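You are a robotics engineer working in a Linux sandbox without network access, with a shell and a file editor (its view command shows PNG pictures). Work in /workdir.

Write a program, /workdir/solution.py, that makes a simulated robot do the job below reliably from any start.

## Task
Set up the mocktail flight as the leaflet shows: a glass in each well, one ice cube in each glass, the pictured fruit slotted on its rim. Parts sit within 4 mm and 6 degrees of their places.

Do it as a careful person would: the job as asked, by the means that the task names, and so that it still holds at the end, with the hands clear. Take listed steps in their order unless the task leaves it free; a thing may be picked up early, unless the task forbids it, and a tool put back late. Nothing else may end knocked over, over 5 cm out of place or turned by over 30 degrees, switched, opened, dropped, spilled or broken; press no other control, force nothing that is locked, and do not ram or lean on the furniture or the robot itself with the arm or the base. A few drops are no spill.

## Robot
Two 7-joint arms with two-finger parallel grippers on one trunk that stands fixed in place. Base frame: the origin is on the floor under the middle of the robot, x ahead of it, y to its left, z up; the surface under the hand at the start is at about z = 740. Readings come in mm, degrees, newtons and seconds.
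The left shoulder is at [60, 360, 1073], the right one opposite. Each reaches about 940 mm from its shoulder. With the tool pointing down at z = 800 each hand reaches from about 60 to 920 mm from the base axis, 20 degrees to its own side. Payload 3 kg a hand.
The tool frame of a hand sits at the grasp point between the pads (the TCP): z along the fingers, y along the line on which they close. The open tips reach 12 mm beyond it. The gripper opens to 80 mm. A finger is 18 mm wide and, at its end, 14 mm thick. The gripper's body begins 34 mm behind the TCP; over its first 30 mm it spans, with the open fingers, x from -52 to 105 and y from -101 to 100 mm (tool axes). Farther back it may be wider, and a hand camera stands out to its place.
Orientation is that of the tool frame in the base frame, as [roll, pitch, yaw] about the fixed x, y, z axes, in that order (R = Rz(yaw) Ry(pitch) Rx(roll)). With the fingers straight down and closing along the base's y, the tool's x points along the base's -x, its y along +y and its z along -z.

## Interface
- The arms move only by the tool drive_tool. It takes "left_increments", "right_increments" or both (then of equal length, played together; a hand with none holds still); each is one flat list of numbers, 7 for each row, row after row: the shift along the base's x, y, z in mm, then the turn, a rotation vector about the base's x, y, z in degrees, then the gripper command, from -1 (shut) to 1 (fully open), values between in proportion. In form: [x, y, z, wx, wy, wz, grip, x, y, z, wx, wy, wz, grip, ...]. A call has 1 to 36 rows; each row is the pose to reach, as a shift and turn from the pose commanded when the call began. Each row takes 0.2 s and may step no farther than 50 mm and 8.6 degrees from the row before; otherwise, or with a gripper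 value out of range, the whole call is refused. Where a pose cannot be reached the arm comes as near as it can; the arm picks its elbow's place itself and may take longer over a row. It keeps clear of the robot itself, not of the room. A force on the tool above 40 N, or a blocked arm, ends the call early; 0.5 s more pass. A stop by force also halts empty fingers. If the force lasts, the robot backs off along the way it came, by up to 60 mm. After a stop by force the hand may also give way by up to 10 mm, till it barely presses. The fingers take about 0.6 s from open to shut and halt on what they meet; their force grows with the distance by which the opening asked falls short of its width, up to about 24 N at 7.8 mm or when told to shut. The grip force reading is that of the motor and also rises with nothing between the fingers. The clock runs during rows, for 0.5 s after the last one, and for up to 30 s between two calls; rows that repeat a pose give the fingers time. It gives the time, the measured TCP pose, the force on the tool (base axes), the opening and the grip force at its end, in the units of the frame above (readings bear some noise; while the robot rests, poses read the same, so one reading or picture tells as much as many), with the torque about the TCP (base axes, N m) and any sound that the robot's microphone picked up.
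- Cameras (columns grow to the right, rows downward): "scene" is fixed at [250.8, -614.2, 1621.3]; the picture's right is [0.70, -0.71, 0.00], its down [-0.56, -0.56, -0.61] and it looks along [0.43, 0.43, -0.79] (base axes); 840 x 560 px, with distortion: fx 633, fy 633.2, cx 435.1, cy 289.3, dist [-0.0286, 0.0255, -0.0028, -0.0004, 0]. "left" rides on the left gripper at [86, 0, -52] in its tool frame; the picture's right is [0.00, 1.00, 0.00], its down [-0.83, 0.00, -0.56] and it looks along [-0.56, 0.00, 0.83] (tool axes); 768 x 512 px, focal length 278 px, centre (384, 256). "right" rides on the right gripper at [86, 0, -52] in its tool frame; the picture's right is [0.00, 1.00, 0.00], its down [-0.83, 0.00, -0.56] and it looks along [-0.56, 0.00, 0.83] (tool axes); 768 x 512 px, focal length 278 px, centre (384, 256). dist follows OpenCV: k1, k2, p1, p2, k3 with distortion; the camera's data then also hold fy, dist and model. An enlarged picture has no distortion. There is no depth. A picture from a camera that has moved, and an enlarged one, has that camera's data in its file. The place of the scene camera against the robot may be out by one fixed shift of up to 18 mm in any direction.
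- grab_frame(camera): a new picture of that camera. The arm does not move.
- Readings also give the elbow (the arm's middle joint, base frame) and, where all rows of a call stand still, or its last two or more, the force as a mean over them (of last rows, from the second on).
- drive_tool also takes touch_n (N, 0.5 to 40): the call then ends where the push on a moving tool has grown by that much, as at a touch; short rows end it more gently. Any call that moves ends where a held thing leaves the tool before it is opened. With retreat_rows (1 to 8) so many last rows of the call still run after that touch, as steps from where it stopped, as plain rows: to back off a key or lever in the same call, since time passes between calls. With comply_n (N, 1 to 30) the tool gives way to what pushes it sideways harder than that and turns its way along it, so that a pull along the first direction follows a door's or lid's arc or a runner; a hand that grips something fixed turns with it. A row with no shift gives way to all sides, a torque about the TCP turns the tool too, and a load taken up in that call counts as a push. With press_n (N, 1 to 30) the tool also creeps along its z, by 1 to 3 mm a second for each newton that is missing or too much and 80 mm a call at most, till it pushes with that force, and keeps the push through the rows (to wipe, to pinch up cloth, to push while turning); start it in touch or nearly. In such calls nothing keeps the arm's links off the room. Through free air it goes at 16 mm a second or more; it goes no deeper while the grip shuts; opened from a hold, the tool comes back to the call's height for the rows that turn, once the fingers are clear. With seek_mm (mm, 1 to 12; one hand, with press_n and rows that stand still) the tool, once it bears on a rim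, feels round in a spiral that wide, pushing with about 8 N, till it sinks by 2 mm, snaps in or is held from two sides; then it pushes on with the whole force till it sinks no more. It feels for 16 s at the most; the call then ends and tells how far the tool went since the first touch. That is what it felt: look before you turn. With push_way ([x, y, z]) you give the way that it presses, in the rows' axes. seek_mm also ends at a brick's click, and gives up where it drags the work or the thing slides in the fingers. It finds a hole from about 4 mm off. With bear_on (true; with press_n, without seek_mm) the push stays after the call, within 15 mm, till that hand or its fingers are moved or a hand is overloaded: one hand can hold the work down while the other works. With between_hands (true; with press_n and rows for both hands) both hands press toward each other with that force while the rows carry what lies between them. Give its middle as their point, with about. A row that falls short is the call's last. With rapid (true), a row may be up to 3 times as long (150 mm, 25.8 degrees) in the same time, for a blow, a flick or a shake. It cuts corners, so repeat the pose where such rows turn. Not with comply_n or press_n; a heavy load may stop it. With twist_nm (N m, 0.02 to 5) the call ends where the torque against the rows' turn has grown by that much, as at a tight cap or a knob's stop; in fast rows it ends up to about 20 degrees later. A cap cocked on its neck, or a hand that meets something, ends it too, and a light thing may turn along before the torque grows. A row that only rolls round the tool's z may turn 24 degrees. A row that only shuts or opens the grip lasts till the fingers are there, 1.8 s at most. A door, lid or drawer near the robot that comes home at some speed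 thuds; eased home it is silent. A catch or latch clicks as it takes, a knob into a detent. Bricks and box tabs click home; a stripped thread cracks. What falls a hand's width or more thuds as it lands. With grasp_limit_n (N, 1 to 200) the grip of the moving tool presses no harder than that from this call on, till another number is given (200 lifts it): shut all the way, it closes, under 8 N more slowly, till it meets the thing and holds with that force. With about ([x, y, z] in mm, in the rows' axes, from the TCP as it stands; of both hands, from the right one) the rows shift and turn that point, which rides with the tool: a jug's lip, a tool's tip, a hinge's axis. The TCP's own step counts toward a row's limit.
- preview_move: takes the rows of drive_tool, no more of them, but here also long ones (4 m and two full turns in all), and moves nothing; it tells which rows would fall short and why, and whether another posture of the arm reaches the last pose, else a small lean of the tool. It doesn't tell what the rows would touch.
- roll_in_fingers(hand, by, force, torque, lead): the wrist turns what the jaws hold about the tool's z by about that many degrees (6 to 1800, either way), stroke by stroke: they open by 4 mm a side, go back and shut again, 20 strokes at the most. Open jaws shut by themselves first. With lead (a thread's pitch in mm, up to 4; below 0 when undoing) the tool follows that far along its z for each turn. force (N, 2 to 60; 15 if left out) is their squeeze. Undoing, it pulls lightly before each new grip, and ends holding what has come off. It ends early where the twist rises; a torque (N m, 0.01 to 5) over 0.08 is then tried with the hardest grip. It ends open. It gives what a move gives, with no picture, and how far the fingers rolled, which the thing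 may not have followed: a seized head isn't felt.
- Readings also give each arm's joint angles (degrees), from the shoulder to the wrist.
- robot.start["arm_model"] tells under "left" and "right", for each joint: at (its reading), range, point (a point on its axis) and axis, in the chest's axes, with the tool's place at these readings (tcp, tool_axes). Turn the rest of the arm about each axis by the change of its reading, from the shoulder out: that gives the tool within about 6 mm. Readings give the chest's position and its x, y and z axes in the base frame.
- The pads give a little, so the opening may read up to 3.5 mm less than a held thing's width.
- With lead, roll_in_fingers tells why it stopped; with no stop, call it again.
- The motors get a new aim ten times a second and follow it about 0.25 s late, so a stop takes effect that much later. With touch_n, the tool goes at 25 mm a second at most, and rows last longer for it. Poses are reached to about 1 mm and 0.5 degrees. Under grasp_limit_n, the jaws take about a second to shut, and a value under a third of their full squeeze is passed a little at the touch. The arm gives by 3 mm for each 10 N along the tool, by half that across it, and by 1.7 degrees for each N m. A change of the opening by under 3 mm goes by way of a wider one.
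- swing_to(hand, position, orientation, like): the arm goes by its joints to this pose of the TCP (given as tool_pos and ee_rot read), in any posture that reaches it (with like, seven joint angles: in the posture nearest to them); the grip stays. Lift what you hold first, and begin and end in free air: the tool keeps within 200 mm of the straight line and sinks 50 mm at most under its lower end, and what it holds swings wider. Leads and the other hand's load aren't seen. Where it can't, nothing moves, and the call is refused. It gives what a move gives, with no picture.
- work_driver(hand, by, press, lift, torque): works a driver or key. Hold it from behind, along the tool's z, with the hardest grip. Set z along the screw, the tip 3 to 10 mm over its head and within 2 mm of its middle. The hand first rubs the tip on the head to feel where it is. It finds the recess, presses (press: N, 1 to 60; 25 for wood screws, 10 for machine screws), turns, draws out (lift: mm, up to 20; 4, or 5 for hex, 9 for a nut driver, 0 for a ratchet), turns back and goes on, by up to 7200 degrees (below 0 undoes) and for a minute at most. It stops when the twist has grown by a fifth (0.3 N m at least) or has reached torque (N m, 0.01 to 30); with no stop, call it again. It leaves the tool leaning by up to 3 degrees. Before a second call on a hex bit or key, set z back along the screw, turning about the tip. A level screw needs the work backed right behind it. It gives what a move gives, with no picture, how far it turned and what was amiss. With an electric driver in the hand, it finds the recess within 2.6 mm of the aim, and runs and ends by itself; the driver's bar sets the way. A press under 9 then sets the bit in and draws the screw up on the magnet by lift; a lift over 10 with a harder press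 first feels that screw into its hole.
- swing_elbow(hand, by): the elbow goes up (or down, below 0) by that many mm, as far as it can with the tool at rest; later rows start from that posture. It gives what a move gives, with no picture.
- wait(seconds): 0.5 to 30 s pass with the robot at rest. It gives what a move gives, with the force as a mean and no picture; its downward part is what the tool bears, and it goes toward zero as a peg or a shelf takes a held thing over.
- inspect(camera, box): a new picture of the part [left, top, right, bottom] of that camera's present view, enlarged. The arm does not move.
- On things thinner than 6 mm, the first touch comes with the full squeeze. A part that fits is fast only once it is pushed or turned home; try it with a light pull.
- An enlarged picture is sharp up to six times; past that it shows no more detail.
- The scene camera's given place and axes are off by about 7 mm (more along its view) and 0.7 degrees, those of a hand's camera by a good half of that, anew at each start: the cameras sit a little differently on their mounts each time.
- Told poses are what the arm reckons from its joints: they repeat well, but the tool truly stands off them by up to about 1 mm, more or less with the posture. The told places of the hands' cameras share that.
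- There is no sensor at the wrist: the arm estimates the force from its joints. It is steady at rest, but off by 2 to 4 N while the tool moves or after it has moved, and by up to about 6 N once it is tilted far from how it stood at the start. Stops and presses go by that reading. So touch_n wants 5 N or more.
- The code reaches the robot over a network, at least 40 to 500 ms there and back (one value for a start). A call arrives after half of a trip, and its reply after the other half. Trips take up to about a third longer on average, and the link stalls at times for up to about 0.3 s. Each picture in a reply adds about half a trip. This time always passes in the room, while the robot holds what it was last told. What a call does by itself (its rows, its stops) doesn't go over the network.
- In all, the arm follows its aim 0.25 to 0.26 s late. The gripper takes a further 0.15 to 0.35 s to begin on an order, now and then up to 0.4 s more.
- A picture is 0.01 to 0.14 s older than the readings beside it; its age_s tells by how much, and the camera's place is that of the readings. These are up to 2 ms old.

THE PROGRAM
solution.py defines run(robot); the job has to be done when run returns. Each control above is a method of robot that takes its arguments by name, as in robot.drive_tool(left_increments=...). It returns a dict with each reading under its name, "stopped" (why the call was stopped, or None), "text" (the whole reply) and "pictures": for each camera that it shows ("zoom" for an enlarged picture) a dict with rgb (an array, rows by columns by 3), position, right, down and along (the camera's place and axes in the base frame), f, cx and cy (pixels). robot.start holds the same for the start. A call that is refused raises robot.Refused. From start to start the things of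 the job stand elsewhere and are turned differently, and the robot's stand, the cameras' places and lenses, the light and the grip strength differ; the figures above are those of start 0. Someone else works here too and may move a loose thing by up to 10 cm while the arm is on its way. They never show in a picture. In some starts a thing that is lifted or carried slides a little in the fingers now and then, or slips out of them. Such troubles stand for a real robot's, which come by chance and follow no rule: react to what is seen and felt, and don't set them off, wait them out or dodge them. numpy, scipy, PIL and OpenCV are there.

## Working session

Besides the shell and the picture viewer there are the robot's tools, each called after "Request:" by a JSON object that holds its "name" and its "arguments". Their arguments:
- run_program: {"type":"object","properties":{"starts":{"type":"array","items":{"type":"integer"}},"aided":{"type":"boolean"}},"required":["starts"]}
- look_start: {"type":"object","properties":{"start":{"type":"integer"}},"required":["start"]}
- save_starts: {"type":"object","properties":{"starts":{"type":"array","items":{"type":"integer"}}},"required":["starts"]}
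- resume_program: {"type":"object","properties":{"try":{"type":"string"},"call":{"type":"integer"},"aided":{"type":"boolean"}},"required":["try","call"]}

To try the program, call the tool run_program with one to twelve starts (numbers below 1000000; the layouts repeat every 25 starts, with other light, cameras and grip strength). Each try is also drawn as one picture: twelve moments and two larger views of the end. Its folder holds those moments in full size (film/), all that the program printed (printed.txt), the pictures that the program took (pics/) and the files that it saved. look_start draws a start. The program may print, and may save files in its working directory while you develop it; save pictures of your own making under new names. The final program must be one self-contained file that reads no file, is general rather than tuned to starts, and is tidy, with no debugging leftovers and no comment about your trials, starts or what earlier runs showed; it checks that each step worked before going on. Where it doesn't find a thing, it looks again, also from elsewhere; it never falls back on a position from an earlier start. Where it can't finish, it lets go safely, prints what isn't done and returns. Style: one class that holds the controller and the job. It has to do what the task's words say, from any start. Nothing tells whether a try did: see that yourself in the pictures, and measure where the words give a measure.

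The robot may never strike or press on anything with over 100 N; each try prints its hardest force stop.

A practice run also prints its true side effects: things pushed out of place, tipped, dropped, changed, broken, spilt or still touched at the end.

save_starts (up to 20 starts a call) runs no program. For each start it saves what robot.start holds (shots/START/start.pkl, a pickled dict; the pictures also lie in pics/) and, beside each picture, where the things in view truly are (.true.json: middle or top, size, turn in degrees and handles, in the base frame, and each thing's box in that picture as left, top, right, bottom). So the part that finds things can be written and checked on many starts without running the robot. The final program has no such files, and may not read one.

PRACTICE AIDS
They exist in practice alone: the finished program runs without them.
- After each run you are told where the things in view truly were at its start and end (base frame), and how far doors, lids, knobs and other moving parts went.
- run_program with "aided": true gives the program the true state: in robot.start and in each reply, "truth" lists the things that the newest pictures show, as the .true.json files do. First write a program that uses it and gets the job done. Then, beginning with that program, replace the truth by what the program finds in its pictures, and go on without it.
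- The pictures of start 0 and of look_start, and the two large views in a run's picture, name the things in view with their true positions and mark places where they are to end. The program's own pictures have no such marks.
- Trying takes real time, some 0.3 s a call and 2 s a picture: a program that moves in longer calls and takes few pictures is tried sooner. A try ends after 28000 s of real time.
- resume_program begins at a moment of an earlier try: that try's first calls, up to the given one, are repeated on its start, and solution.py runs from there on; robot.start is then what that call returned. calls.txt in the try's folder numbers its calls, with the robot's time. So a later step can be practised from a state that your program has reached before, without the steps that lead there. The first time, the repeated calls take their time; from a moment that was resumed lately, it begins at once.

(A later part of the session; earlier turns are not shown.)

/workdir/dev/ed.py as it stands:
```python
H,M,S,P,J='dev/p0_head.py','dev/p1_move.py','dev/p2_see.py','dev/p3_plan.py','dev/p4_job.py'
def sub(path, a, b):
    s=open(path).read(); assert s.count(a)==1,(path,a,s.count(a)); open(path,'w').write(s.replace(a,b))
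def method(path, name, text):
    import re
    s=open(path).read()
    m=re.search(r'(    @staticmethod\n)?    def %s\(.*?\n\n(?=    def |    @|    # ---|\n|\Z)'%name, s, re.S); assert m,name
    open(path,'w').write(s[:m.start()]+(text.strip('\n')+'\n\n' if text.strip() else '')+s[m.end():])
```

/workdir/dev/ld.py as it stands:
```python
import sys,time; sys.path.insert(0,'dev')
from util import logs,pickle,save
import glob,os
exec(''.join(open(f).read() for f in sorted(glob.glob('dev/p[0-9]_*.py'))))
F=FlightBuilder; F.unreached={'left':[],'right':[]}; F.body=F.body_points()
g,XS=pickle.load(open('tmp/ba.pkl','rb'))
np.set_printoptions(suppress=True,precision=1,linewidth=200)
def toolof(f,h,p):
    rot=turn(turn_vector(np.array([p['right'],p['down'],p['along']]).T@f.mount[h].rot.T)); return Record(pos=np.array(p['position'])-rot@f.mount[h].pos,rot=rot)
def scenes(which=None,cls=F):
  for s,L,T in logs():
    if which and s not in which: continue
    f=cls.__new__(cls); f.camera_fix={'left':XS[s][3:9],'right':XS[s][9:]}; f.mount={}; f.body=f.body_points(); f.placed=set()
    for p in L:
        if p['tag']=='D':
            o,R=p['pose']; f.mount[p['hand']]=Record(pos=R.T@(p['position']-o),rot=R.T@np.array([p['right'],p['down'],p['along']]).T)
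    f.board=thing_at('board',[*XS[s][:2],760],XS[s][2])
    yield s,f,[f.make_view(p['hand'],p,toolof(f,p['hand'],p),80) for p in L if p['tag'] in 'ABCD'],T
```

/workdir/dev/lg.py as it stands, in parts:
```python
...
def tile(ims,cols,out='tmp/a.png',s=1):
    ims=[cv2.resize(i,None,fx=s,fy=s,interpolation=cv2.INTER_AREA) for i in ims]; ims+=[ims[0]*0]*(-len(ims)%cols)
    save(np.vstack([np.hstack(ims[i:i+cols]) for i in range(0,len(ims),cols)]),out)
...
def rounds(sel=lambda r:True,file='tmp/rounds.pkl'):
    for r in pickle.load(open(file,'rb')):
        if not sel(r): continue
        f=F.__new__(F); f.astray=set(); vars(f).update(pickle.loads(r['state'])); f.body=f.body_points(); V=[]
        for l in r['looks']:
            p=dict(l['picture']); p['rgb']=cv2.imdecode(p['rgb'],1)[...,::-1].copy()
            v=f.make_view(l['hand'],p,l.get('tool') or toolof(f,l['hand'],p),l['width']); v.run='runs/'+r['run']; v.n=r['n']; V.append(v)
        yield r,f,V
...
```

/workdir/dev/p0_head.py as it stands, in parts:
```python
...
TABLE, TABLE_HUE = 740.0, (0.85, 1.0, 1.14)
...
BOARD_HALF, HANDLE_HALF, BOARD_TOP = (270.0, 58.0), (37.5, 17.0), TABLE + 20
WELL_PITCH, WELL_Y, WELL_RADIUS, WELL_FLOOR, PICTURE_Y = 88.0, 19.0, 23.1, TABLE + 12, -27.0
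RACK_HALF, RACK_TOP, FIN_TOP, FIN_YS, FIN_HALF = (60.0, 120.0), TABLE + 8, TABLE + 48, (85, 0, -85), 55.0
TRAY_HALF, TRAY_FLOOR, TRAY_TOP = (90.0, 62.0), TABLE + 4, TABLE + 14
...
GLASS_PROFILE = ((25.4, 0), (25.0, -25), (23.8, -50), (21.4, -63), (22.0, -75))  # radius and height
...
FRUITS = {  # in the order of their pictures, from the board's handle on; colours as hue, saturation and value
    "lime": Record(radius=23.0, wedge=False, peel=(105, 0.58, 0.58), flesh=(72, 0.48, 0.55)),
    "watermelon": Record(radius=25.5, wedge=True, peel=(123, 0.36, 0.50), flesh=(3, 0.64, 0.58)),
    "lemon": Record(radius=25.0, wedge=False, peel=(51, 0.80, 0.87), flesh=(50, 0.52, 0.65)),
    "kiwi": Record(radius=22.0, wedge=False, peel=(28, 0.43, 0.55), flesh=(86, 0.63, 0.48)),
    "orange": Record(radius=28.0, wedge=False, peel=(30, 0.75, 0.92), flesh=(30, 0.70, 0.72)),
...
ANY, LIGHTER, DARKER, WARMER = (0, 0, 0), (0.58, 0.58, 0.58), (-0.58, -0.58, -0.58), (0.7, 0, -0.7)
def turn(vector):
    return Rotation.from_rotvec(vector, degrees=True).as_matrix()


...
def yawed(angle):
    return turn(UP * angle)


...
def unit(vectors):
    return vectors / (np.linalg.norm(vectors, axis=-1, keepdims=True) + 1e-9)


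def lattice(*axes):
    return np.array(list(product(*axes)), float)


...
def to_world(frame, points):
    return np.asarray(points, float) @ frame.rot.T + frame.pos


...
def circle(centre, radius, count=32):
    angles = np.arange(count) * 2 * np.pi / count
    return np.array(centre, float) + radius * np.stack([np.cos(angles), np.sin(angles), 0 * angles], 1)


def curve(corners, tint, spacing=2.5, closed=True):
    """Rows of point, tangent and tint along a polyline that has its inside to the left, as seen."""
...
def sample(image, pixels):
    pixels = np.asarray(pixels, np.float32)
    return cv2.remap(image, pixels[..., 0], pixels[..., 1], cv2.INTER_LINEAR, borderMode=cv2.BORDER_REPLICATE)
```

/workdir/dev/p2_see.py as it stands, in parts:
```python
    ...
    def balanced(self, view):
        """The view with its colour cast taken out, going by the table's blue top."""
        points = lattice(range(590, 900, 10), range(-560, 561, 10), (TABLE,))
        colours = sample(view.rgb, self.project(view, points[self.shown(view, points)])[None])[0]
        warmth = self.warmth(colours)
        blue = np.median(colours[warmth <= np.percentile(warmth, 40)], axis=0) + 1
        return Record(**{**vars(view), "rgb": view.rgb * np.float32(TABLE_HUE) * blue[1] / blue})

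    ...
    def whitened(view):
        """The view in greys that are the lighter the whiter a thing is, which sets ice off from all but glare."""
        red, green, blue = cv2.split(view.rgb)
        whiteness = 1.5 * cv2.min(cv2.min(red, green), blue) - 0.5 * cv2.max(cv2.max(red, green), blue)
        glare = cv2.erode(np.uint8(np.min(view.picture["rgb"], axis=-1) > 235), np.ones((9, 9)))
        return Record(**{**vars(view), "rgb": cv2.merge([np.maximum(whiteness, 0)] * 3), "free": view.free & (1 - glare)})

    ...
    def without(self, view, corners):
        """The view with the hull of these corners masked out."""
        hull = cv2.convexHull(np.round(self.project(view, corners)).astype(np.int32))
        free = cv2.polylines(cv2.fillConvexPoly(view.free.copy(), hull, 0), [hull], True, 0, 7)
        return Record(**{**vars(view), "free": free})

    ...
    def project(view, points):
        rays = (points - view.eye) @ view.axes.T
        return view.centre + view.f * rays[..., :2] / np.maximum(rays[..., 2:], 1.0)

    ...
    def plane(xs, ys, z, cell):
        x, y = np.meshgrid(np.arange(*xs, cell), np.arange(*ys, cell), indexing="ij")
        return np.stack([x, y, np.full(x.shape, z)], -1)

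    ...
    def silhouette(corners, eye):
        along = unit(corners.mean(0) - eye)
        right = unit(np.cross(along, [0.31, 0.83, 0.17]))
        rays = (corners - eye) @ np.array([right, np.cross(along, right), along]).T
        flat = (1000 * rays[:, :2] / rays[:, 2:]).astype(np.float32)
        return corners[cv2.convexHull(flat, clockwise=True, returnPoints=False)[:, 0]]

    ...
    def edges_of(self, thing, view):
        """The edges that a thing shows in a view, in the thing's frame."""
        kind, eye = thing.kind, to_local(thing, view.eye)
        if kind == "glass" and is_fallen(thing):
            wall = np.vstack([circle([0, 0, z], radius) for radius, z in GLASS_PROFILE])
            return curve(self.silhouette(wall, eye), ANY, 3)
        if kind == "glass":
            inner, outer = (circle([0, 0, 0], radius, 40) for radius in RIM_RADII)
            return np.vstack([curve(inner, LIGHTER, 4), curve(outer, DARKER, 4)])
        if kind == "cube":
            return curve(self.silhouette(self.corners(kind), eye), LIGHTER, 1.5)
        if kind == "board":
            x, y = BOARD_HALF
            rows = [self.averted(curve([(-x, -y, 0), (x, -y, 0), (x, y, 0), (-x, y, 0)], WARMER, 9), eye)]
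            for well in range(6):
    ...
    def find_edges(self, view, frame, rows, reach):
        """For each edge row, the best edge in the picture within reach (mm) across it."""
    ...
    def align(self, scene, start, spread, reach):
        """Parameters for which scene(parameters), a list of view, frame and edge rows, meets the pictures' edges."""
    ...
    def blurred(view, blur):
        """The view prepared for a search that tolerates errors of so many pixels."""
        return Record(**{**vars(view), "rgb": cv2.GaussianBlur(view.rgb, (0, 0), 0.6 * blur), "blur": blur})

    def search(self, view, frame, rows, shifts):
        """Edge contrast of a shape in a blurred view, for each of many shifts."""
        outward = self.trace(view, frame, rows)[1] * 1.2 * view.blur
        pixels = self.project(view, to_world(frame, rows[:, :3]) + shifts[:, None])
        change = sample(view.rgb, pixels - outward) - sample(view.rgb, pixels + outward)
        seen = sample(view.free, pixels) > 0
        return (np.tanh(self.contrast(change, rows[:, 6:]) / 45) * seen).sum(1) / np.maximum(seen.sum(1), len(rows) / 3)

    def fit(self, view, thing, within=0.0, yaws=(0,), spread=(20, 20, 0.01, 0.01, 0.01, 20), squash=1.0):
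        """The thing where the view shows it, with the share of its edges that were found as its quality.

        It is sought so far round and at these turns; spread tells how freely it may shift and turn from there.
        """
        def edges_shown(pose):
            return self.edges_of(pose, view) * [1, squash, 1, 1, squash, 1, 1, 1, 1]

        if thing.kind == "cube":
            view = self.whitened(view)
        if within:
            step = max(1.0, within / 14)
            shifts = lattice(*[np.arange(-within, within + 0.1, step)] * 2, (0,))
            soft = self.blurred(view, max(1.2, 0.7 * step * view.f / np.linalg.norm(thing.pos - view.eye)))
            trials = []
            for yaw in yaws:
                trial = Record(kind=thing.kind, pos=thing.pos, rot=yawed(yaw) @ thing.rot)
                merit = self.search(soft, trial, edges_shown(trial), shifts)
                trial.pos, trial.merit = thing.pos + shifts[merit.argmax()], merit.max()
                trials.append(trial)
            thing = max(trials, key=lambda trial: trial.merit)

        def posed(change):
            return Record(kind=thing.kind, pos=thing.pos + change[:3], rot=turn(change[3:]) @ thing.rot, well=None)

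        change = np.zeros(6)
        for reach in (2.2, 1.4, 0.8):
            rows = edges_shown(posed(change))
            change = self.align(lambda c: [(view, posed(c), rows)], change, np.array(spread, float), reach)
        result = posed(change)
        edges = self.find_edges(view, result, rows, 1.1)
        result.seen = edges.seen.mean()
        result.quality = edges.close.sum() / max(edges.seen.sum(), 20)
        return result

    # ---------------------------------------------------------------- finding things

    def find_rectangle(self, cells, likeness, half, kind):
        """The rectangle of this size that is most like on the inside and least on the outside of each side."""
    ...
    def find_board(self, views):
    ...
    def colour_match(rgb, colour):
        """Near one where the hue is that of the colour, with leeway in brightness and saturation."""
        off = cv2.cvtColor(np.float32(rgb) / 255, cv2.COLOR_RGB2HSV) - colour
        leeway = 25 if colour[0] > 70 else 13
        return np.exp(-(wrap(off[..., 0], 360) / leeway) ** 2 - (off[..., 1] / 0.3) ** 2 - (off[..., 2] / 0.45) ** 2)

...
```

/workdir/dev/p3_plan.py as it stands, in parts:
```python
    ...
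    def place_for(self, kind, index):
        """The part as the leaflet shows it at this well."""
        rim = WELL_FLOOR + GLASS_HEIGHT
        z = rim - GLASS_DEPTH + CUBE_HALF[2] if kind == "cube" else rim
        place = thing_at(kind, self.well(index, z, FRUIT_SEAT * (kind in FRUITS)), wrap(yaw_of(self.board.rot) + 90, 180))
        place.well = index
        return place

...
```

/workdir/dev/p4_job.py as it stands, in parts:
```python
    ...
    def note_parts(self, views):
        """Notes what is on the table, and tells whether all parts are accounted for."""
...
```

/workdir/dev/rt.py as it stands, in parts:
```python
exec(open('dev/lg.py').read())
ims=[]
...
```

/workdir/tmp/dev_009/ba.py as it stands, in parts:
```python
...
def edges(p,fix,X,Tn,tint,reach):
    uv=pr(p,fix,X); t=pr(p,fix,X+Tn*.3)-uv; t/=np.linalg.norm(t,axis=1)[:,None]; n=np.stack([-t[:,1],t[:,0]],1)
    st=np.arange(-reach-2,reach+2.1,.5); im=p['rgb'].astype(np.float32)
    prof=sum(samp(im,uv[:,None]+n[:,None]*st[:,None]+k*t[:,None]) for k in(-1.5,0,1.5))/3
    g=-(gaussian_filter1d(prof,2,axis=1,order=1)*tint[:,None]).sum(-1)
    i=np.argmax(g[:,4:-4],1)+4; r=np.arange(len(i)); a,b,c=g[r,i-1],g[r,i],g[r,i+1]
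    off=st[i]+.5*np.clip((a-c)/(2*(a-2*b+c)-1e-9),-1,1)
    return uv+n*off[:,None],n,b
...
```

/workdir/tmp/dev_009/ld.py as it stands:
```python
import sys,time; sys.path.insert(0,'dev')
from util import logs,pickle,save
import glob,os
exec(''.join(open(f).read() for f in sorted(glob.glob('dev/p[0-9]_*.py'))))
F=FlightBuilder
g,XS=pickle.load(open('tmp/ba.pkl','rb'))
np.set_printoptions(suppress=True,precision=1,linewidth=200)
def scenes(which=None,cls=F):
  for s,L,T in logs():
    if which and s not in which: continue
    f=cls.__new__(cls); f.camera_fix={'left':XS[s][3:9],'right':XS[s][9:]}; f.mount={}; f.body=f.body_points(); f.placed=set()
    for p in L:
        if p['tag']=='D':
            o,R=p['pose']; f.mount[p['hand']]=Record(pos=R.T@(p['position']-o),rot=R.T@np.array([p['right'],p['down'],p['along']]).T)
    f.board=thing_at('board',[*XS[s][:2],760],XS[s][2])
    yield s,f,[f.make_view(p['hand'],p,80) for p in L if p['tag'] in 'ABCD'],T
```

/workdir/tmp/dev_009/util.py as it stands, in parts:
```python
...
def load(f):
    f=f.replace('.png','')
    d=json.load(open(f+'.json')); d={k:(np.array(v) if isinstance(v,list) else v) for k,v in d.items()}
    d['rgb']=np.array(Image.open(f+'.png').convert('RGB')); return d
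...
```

View /workdir/tmp/a.png

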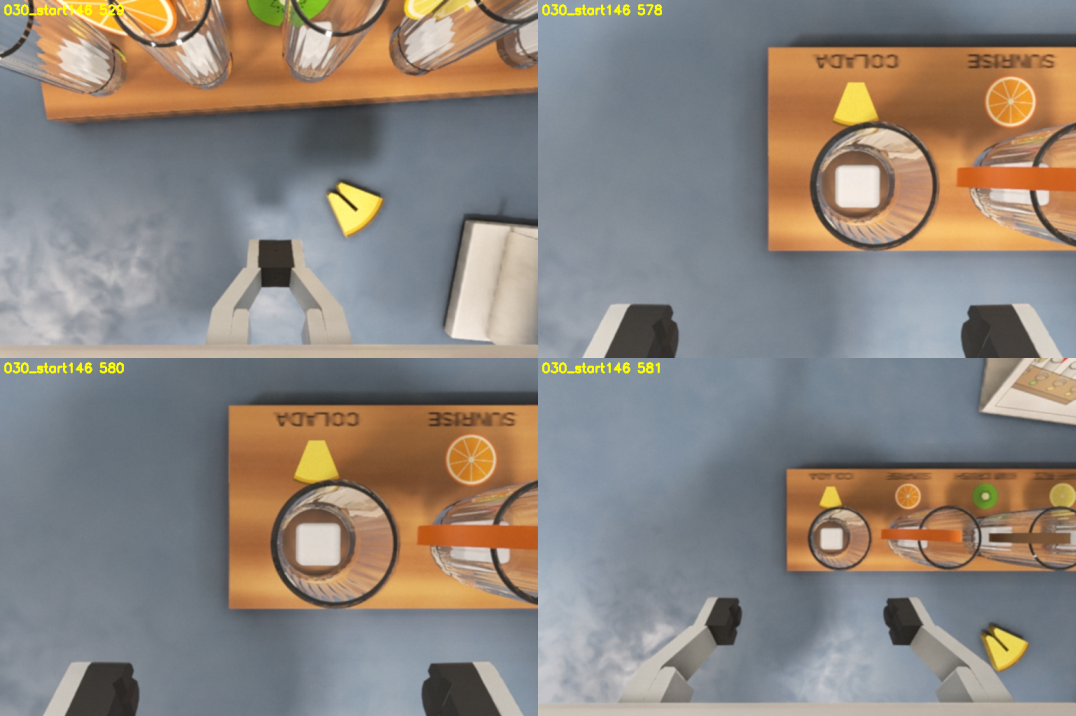

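```bash
cd /workdir && mkdir -p bak2 && cp dev/p*.py bak2/ && cat > tmp/e.py <<'E'
exec(open('dev/ed.py').read())
method(S,'fit','''
    def fit(self, view, thing, within=0.0, yaws=(0,), spread=(20, 20, 0.01, 0.01, 0.01, 20), squash=1.0):
        """The thing where the view shows it, sought so far round and at these turns."""
        if thing.kind == "cube":
            view = self.whitened(view)
        if within:
            step = max(1.0, within / 14)
            shifts = lattice(*[np.arange(-within, within + 0.1, step)] * 2, (0,))
            soft = self.blurred(view, max(1.2, 0.7 * step * view.f / np.linalg.norm(thing.pos - view.eye)))
            trials = [Record(kind=thing.kind, pos=thing.pos, rot=yawed(yaw) @ thing.rot) for yaw in yaws]
            thing = max((self.best_shift([soft], trial, shifts, squash) for trial in trials), key=lambda trial: trial.quality)
        return self.refine([view], thing, spread, squash)

    def best_shift(self, views, thing, shifts, squash=1.0):
        merit = np.mean([self.search(view, thing, self.squashed_edges(thing, view, squash), shifts) for view in views], axis=0)
        return Record(kind=thing.kind, pos=thing.pos + shifts[merit.argmax()], rot=thing.rot, quality=merit.max())

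    def squashed_edges(self, thing, view, squash):
        return self.edges_of(thing, view) * [1, squash, 1, 1, squash, 1, 1, 1, 1]

    def refine(self, views, thing, spread, squash=1.0):
        """The thing brought onto the edges in these views, with the share of its edges that were found as its quality.

        The spread tells how freely it may shift and turn.
        """
        def posed(change):
            return Record(kind=thing.kind, pos=thing.pos + change[:3], rot=turn(change[3:]) @ thing.rot, well=None)

        change = np.zeros(6)
        for reach in (2.2, 1.4, 0.8):
            sights = [(view, self.squashed_edges(posed(change), view, squash)) for view in views]
            change = self.align(lambda c: [(view, posed(c), rows) for view, rows in sights], change, np.array(spread, float), reach)
        result = posed(change)
        found = [self.find_edges(view, result, rows, 1.1) for view, rows in sights]
        seen = np.concatenate([edges.seen for edges in found])
        result.seen, result.quality = seen.mean(), sum(edges.close.sum() for edges in found) / max(seen.sum(), 20)
        return result
''')
sub(S,'''            return curve(self.silhouette(wall, eye), ANY, 3)
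''','''            rows = curve(self.silhouette(wall, eye), LIGHTER, 3)
            radii, heights = np.transpose(GLASS_PROFILE[::-1])
            rows[:, :2] = unit(rows[:, :2]) * np.interp(rows[:, 2:3], heights, radii)
            return rows
''')
open('tmp/st.py','w').write('''
class F(F):
    def keyed(self, view, kind):
        if kind == "glass":
            key = 2 * (view.rgb.min(-1) + 5) / (view.rgb.max(-1) + 5)
        else:
            fruit = FRUITS[kind]
            key = np.max([self.colour_match(view.rgb, colour) for colour in (fruit.peel, fruit.flesh, (*fruit.flesh[:2], 0.9))], axis=0)
        return Record(**{**vars(view), "rgb": cv2.merge([np.float32(160 * key)] * 3)})

    def patches(self, views, kind):
        heights = (25, 46) if kind == "glass" else range(5, 110, 12)
        cells = np.array([self.plane(*self.table.T, TABLE + height, 4.0) for height in heights])
        total, weight = 0, 0.2
        for view in views:
            key, pixels = self.keyed(view, kind).rgb[..., 0], self.project(view, cells)
            image, free = (np.array([sample(picture, layer) for layer in pixels]) for picture in (cv2.blur(key, (3, 3)), view.free))
            size = 3 if kind == "glass" else 1.5
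            inner, outer = (gaussian_filter(image, (0, s, s)) for s in (size, size + 5))
            share = free * np.exp(-((cells - view.eye)[..., :2] ** 2).sum(-1) / 250 ** 2)
            total, weight = total + share * np.tanh((inner - outer) / (15 if kind == "glass" else 40)), weight + share
        merit = total / weight
        peaks = (merit > 0.12) & (merit == maximum_filter(merit, (5, 9, 9)))
        self.merit = merit
        return np.c_[cells[peaks], merit[peaks]][np.argsort(-merit[peaks])]
''')
E
python3 tmp/e.py; cat > tmp/q.py <<'E'
exec(open('dev/lg.py').read())
from scipy.ndimage import gaussian_filter
exec(open('tmp/st.py').read())
R=pickle.load(open('tmp/strays.pkl','rb'))
for r in R:
    if r['run']=='030_start146' and not any('pine' in t['name'] for t in r['truth']): r['truth'].append(dict(name='pineapple wedge',centre=[711,127,744],yaw=-45,tilt=90))
    if r['run']=='028_start16' and not r['truth']: r['truth']=[dict(name='tasting glass',centre=[805,550,765],yaw=0,tilt=90)]
pickle.dump(R,open('tmp/strays.pkl','wb'))
ims=[]
for r,f,V in rounds(file='tmp/strays.pkl'):
    V=[f.balanced(v) for v in V]; done={}
    out=[]
    for t in r['truth']:
        kind=next((k for k in ('glass',*FRUITS) if k in t['name']),None)
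        if not kind or (kind=='glass' and t['tilt']<20) or (t['centre'][2] in (785,782,824,821) and t['tilt']<5): continue
        if kind not in done:
            t0=time.time(); done[kind]=f.patches(V,kind); dt=time.time()-t0
            if kind=='glass': ims.append(cv2.resize(cv2.merge([np.uint8(np.clip(f.merit.max(0)*200+50,0,255))]*3),(690,250))[::-1,::-1])
        C=done[kind]; d=np.linalg.norm(C[:,:3]-t['centre'],axis=1); k=d.argmin()
        out.append(f"{kind[:4]} t{t['tilt']} #{k}/{len(C)} m{C[k,3]:.2f} d{(C[k,:3]-t['centre']).astype(int)}")
    print(r['run'],r['n'],' | '.join(out))
print(dt); tile(ims,2)
E
OMP_NUM_THREADS=1 python3 tmp/q.py
```

```text
029_start16 104 lime t0 #2/91 m0.87 d[-3 -7  6] | wate t0 #1/52 m0.85 d[ 1  4 17] | lemo t0 #0/103 m0.90 d[ -1 -11   4] | kiwi t0 #5/89 m0.77 d[-2 -2 19] | oran t90 #39/58 m0.62 d[18  0  1]
029_start16 194 lime t89 #1/91 m0.88 d[-11   6  -5] | wate t90 #0/49 m0.92 d[3 8 1] | lemo t0 #2/110 m0.87 d[ -1 -11   4] | kiwi t90 #2/88 m0.84 d[  0 -14   1] | oran t90 #48/57 m0.56 d[18  0  1]
029_start18 103 wate t0 #1/30 m0.80 d[-3 -4 17] | lemo t0 #2/92 m0.84 d[-2 -7  4] | kiwi t180 #18/80 m0.74 d[ 0 -5  7] | oran t0 #3/53 m0.82 d[-2  2 13]
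029_start18 191 wate t90 #1/28 m0.85 d[10  5  1] | glas t90 #1/79 m0.91 d[22 -5  0] | lemo t0 #1/113 m0.88 d[ 2 13  4] | glas t90 #4/79 m0.88 d[  5 -17  -1] | kiwi t180 #18/82 m0.73 d[ 0 -8  7] | glas t81 #0/79 m0.92 d[12  2 -2] | oran t0 #1/56 m0.84 d[-2  2  1]
029_start20 106 lime t101 #2/66 m0.86 d[ 1  3 -6] | wate t46 #1/33 m0.84 d[-1 -9 -6] | kiwi t0 #2/91 m0.82 d[ 1  0 19] | oran t0 #0/59 m0.90 d[-2  5  1]
029_start20 196 lime t90 #0/60 m0.89 d[-2 11  4] | wate t46 #1/28 m0.86 d[  3  -9 -18] | glas t81 #1/72 m0.88 d[-31   1  -3] | kiwi t0 #2/89 m0.82 d[-3  0  7] | oran t0 #0/54 m0.90 d[-2  5  1] | glas t90 #22/72 m0.79 d[-29   3  -1]
029_start5 106 lime t90 #0/75 m0.93 d[-5  4  1] | wate t0 #1/57 m0.83 d[ 1  2 17] | lemo t90 #1/87 m0.75 d[ -7  10 -20] | oran t0 #3/57 m0.85 d[ 0  1 16]
029_start5 196 lime t90 #0/64 m0.93 d[-1 -8  1] | wate t90 #0/65 m0.92 d[4 6 1] | lemo t90 #1/97 m0.81 d[ 5 10  4] | oran t0 #1/61 m0.86 d[0 1 4]
027_start83 501 
028_start16 135 glas t90 #6/75 m0.85 d[ -1 -12  21]
016_start58 517 Traceback (most recent call last):
  File "/workdir/tmp/q.py", line 17, in <module>
    t0=time.time(); done[kind]=f.patches(V,kind); dt=time.time()-t0
                               ~~~~~~~~~^^^^^^^^
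  File "<string>", line 13, in patches
  File "<string>", line 384, in plane
TypeError: arange() takes from 0 to 4 positional arguments but 14 were given
```

View /workdir/tmp/a.png

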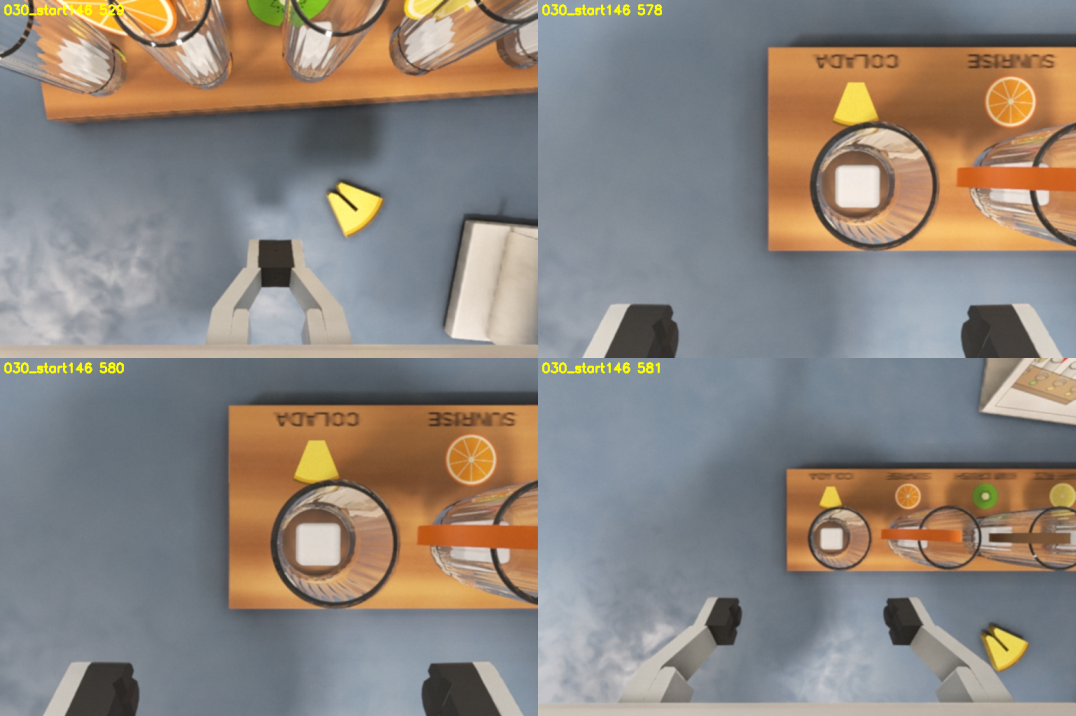

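```bash
cd /workdir && cat > tmp/st.py <<'E'
class F(F):
    def keyed(self, view, kind):
        paleness = (view.rgb.min(-1) + 5) / (view.rgb.max(-1) + 5)
        if kind == "glass":
            key = 2 * paleness
        else:
            fruit = FRUITS[kind]
            key = np.max([self.colour_match(view.rgb, colour) for colour in (fruit.peel, fruit.flesh, (*fruit.flesh[:2], 0.9))], axis=0)
            key *= np.clip((0.85 - paleness) / 0.15, 0, 1)
        return Record(**{**vars(view), "rgb": cv2.merge([np.float32(160 * key)] * 3)})

    def patches(self, views, kind):
        heights, size = ((25, 46), 3.5) if kind == "glass" else (range(5, 110, 8), 2.5)
        cells = np.array([self.plane(*self.table.T, TABLE + height, 4.0) for height in heights])
        total, weight = 0, 0.2
        for view in views:
            key, pixels = self.keyed(view, kind).rgb[..., 0], self.project(view, cells)
            image, free = (np.array([sample(picture, layer) for layer in pixels]) for picture in (cv2.blur(key, (3, 3)), view.free))
            inner, outer = (gaussian_filter(image, (0, s, s)) for s in (size, size + 4))
            share = free * np.exp(-((cells - view.eye)[..., :2] ** 2).sum(-1) / 300 ** 2)
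            total, weight = total + share * (inner - outer), weight + share
        merit = total / weight
        peaks = (merit > 4) & (merit == maximum_filter(merit, (9, 9, 9)))
        self.merit = merit
        return np.c_[cells[peaks], merit[peaks]][np.argsort(-merit[peaks])]
E
cat > tmp/q.py <<'E'
exec(open('dev/lg.py').read())
from scipy.ndimage import gaussian_filter
exec(open('tmp/st.py').read())
ims=[]
for r,f,V in rounds(lambda r:r['run']>'02',file='tmp/strays.pkl'):
    V=[f.balanced(v) for v in V]; done={}
    out=[]
    for t in r['truth']:
        kind=next((k for k in ('glass',*FRUITS) if k in t['name']),None)
        if not kind or (kind=='glass' and t['tilt']<20) or (t['centre'][2] in (785,782,824,821) and t['tilt']<5): continue
        if kind not in done:
            t0=time.time(); done[kind]=f.patches(V,kind); dt=time.time()-t0
            if kind=='glass': ims.append(cv2.resize(cv2.merge([np.uint8(np.clip(f.merit.max(0)*8+50,0,255))]*3),(690,250))[::-1,::-1])
        C=done[kind]; d=np.linalg.norm(C[:,:3]-t['centre'],axis=1); k=d.argmin()
        out.append(f"{kind[:4]} t{t['tilt']} #{k}/{len(C)} m{C[k,3]:.0f} d{(C[k,:3]-t['centre']).astype(int)}")
    print(r['run'],r['n'],' | '.join(out))
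print(dt); tile(ims,2)
E
OMP_NUM_THREADS=1 python3 tmp/q.py
```

```text
029_start16 104 lime t0 #2/30 m34 d[ 1 -3  6] | wate t0 #1/14 m33 d[-3  0  5] | lemo t0 #1/45 m47 d[-1 -7  0] | kiwi t0 #32/46 m22 d[-2 -2 -1] | oran t90 #36/51 m24 d[14  0  5]
029_start16 194 lime t89 #1/34 m49 d[-3 -2  3] | wate t90 #0/9 m68 d[-1  0  1] | lemo t0 #4/50 m40 d[-1 -3  8] | kiwi t90 #8/48 m36 d[ 4 -6  1] | oran t90 #41/50 m19 d[18  0  5]
029_start18 103 wate t0 #1/11 m27 d[ 1 -4 21] | lemo t0 #2/36 m34 d[-2  1 -4] | kiwi t180 #32/50 m25 d[ 0 -5  3] | oran t0 #5/45 m34 d[-2 -2  5]
029_start18 191 wate t90 #0/8 m56 d[2 1 1] | glas t90 #2/74 m25 d[22 -1  0] | lemo t0 #2/39 m38 d[ 2  1 12] | glas t90 #6/74 m22 d[  9 -13  -1] | kiwi t180 #41/55 m24 d[ 0 -4  3] | glas t81 #0/74 m27 d[ 8 -2 -2] | oran t0 #5/42 m37 d[-2  2  5]
029_start20 106 lime t101 #1/34 m45 d[1 3 2] | wate t46 #0/12 m44 d[  3  -1 -14] | kiwi t0 #18/50 m29 d[-3  0  3] | oran t0 #1/44 m48 d[-2  1  1]
029_start20 196 lime t90 #0/40 m66 d[2 3 4] | wate t46 #0/11 m42 d[  3  -1 -14] | glas t81 #0/70 m26 d[-27   5  -3] | kiwi t0 #21/54 m30 d[-3  0  3] | oran t0 #2/38 m47 d[-2  1  1] | glas t90 #37/70 m14 d[-25   3  -1]
029_start5 106 lime t90 #0/35 m75 d[-1  0  1] | wate t0 #1/12 m29 d[1 2 5] | lemo t90 #1/40 m37 d[1 2 4] | oran t0 #6/50 m38 d[ 4  1 20]
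029_start5 196 lime t90 #0/35 m74 d[-1  0  1] | wate t90 #0/12 m69 d[0 2 1] | lemo t90 #0/33 m42 d[ 1  6 -4] | oran t0 #4/46 m41 d[ 4 -3 20]
027_start83 501 
028_start16 135 glas t90 #7/71 m20 d[-1 -8 21]
030_start133 107 glas t90 #41/70 m13 d[12 -2 -1]
030_start133 227 glas t90 #5/72 m24 d[ 8 15  0]
030_start133 536 glas t81 #5/73 m25 d[ 5 -1 -3]
030_start146 554 pine t90 #4/54 m27 d[-11 -13   1]
1.5731689929962158
```

View /workdir/tmp/a.png

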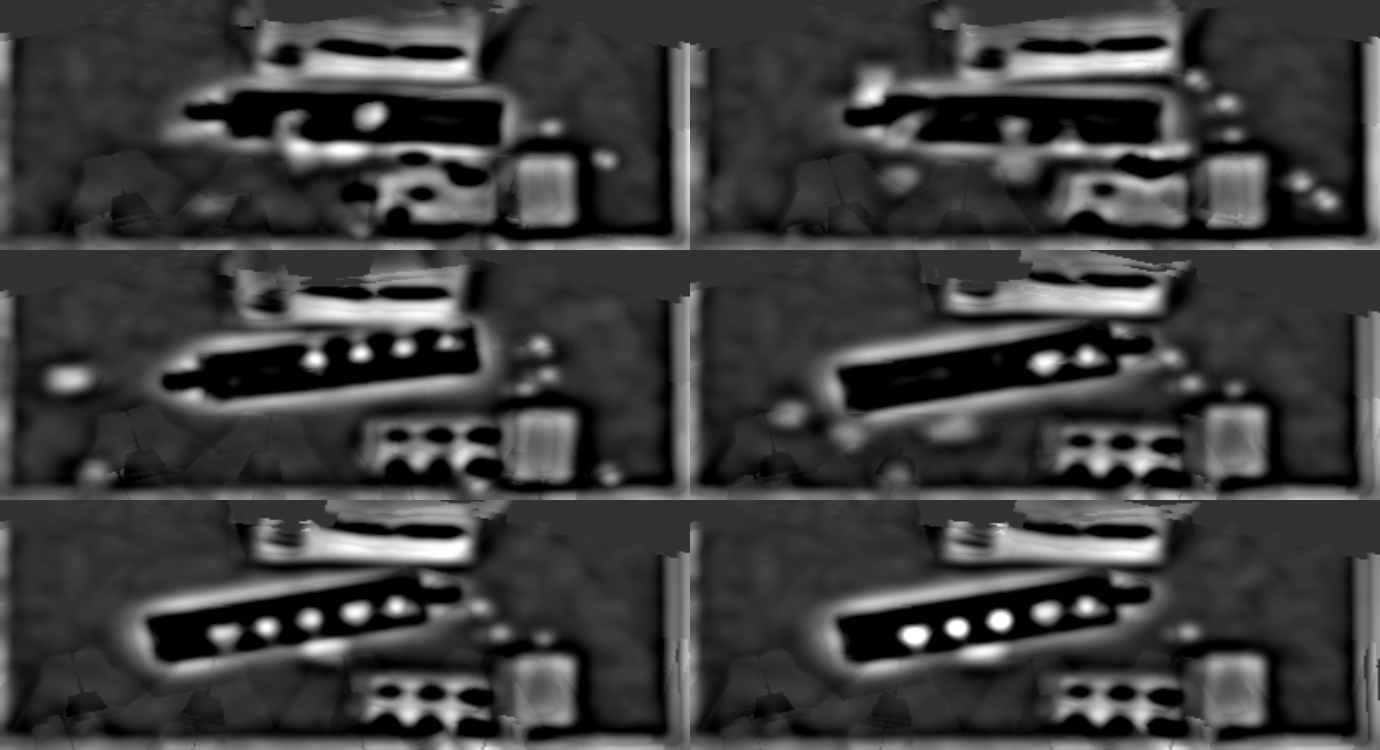

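```bash
cd /workdir && cat > tmp/st.py <<'E'
def box(frame, xs, ys, zs):
    return to_world(frame, lattice(xs, ys, np.subtract(zs, frame.pos[2])))

class F(F):
    def unexplained(self, view):
        """The view with known parts masked out, and in place of its colours how unlike those of the known surfaces they are."""
        def box_round(frame, half, top, x=0.0):
            return box(frame, (x - half[0], x + half[0]), (-half[1], half[1]), (TABLE, top))

        known = [to_world(part, self.corners(part.kind)) for part in self.loose + [self.place_for(*key) for key in self.placed]]
        known += [to_world(self.board, circle([WELL_PITCH * (well - 2.5), PICTURE_Y, 0], 15)) for well in range(6)]
        if self.leaflet:
            known.append(box_round(self.leaflet, (100, self.leaflet.half_width + 10), TABLE + 30, 90))
        for corners in known:
            view = self.without(view, corners)
        surfaces = [lattice(*(self.table + [[-5], [5]]).T, (TABLE,)), box_round(self.board, HANDLE_HALF, BOARD_TOP, -BOARD_HALF[0] - HANDLE_HALF[0])]
        surfaces += [box_round(*base) for base in ((self.board, BOARD_HALF, BOARD_TOP), (self.rack, RACK_HALF, FIN_TOP), (self.tray, TRAY_HALF, TRAY_TOP)) if base[0]]
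        soft = cv2.blur(view.rgb, (3, 3)) + 8
        chroma = np.log(soft[..., ::2] / soft[..., 1:2])
        unlike = np.full(view.free.shape, np.inf, np.float32)
        for corners in surfaces:
            inside = view.free > self.without(view, corners).free
            if inside.any():
                unlike[inside] = np.minimum(unlike[inside], np.linalg.norm(chroma[inside] - np.median(chroma[inside], axis=0), axis=1))
        return Record(**{**vars(view), "rgb": np.nan_to_num(unlike, posinf=0), "free": np.uint8(np.isfinite(unlike))})

    def patches(self, views, kind):
        heights, size, scale = ((25, 46), 3.5, 0.1) if kind == "glass" else (range(5, 110, 8), 2.5, 0.3)
        cells = np.array([self.plane(*self.table.T, TABLE + height, 4.0) for height in heights])
        total, weight = 0, 0.3
        for view in map(self.unexplained, views):
            pixels = self.project(view, cells)
            image, free = (np.array([sample(picture, layer) for layer in pixels]) for picture in (view.rgb, view.free))
            share = free * np.exp(-((cells - view.eye)[..., :2] ** 2).sum(-1) / 300 ** 2)
            total, weight = total + share * np.clip(image / scale - 0.4, 0, 1), weight + share
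        merit = gaussian_filter(total / weight, (0, size, size))
        peaks = (merit > 0.1) & (merit == maximum_filter(merit, (9, 9, 9)))
        self.merit = merit
        return np.c_[cells[peaks], 100*merit[peaks]][np.argsort(-merit[peaks])]
E
cat > tmp/q.py <<'E'
exec(open('dev/lg.py').read())
from scipy.ndimage import gaussian_filter
exec(open('tmp/st.py').read())
ims=[]
cache=pickle.load(open('tmp/loose.pkl','rb')) if os.path.exists('tmp/loose.pkl') else {}
for r,f,V in rounds(lambda r:r['run']>'02',file='tmp/strays.pkl'):
    V=[f.balanced(v) for v in V]; done={}
    key=(r['run'],r['n'])
    if key not in cache:
        f.astray={'glass'}; f.board=f.find_board(V) or f.board; f.note_parts(V); cache[key]={k:getattr(f,k) for k in ('loose','board','rack','tray','leaflet','table')}
    vars(f).update(cache[key])
    out=[]
    for t in r['truth']:
        kind=next((k for k in ('glass',*FRUITS) if k in t['name']),None)
        if not kind or (kind=='glass' and t['tilt']<20) or (t['centre'][2] in (785,782,824,821) and t['tilt']<5): continue
        kk='glass' if kind=='glass' else 'fruit'
        if kk not in done:
            t0=time.time(); done[kk]=f.patches(V,kind); dt=time.time()-t0
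            ims.append(cv2.putText(cv2.resize(cv2.merge([np.uint8(np.clip(f.merit.max(0)*255,0,255))]*3),(480,170))[::-1,::-1].copy(),f"{r['run']} {r['n']} {kk}",(5,15),0,.5,(255,255,0)))
        C=done[kk]; d=np.linalg.norm(C[:,:3]-t['centre'],axis=1); k=d.argmin()
        out.append(f"{kind[:4]} t{t['tilt']} #{k}/{len(C)} m{C[k,3]:.0f} d{(C[k,:3]-t['centre']).astype(int)}")
    print(r['run'],r['n'],' | '.join(out))
pickle.dump(cache,open('tmp/loose.pkl','wb'))
print(dt); tile(ims,3)
E
OMP_NUM_THREADS=1 python3 tmp/q.py
```

```text
029_start16 104 lime t0 #1/16 m60 d[13  9 -2] | wate t0 #1/16 m60 d[-7 -4 -3] | lemo t0 #2/16 m55 d[-5 -3  0] | kiwi t0 #3/16 m43 d[ 2 -2 -9] | oran t90 #0/16 m80 d[ 6  0 13]
029_start16 194 lime t89 #1/19 m83 d[29 -8 -5] | wate t90 #0/19 m86 d[-1 -2  1] | lemo t0 #4/19 m52 d[-1 -5  8] | kiwi t90 #1/19 m83 d[0 0 1] | oran t90 #2/19 m75 d[10 -2  5]
029_start18 103 wate t0 #3/14 m39 d[ 1  0 -3] | lemo t0 #0/14 m51 d[-2 -3 -4] | kiwi t180 #4/14 m34 d[ 0 -5 -5] | oran t0 #2/14 m48 d[-2  2 -3]
029_start18 191 wate t90 #0/18 m79 d[-2  3  1] | glas t90 #9/36 m39 d[26 -3  0] | lemo t0 #2/18 m52 d[ 2 -1 12] | glas t90 #0/36 m86 d[ 1 -3 -1] | kiwi t180 #6/18 m31 d[ 0 -2  3] | glas t81 #5/36 m47 d[20  0 -2] | oran t0 #1/18 m54 d[2 4 5]
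029_start20 106 lime t101 #1/16 m59 d[ 1  1 -6] | wate t46 #2/16 m57 d[  3  -3 -14] | kiwi t0 #3/16 m27 d[ 1 -6  3] | oran t0 #0/16 m88 d[ 14  39 -23]
029_start20 196 lime t90 #1/16 m81 d[-2  1 -4] | wate t46 #2/16 m56 d[-1 -3  2] | glas t81 #9/38 m37 d[-23   7  18] | kiwi t0 #6/16 m28 d[ 1 -2  3] | oran t0 #0/16 m89 d[ 14  39 -23] | glas t90 #1/38 m76 d[  3 -15  -1]
029_start5 106 lime t90 #0/18 m85 d[ 3 -2  1] | wate t0 #3/18 m46 d[ 1  0 -3] | lemo t90 #1/18 m55 d[-7 -8 12] | oran t0 #2/18 m49 d[-16  19 -12]
029_start5 196 lime t90 #1/21 m85 d[-1  0  1] | wate t90 #0/21 m87 d[0 2 1] | lemo t90 #2/21 m52 d[ -7 -14   4] | oran t0 #3/21 m50 d[-16  25 -28]
027_start83 501 
028_start16 135 glas t90 #0/33 m67 d[-1 -4  0]
030_start133 107 glas t90 #6/39 m31 d[ 0 18 -1]
030_start133 227 glas t90 #0/38 m44 d[16  9  0]
030_start133 536 glas t81 #0/34 m48 d[17  1 -3]
030_start146 554 pine t90 #0/7 m86 d[-3 -3  1]
0.9187688827514648
```

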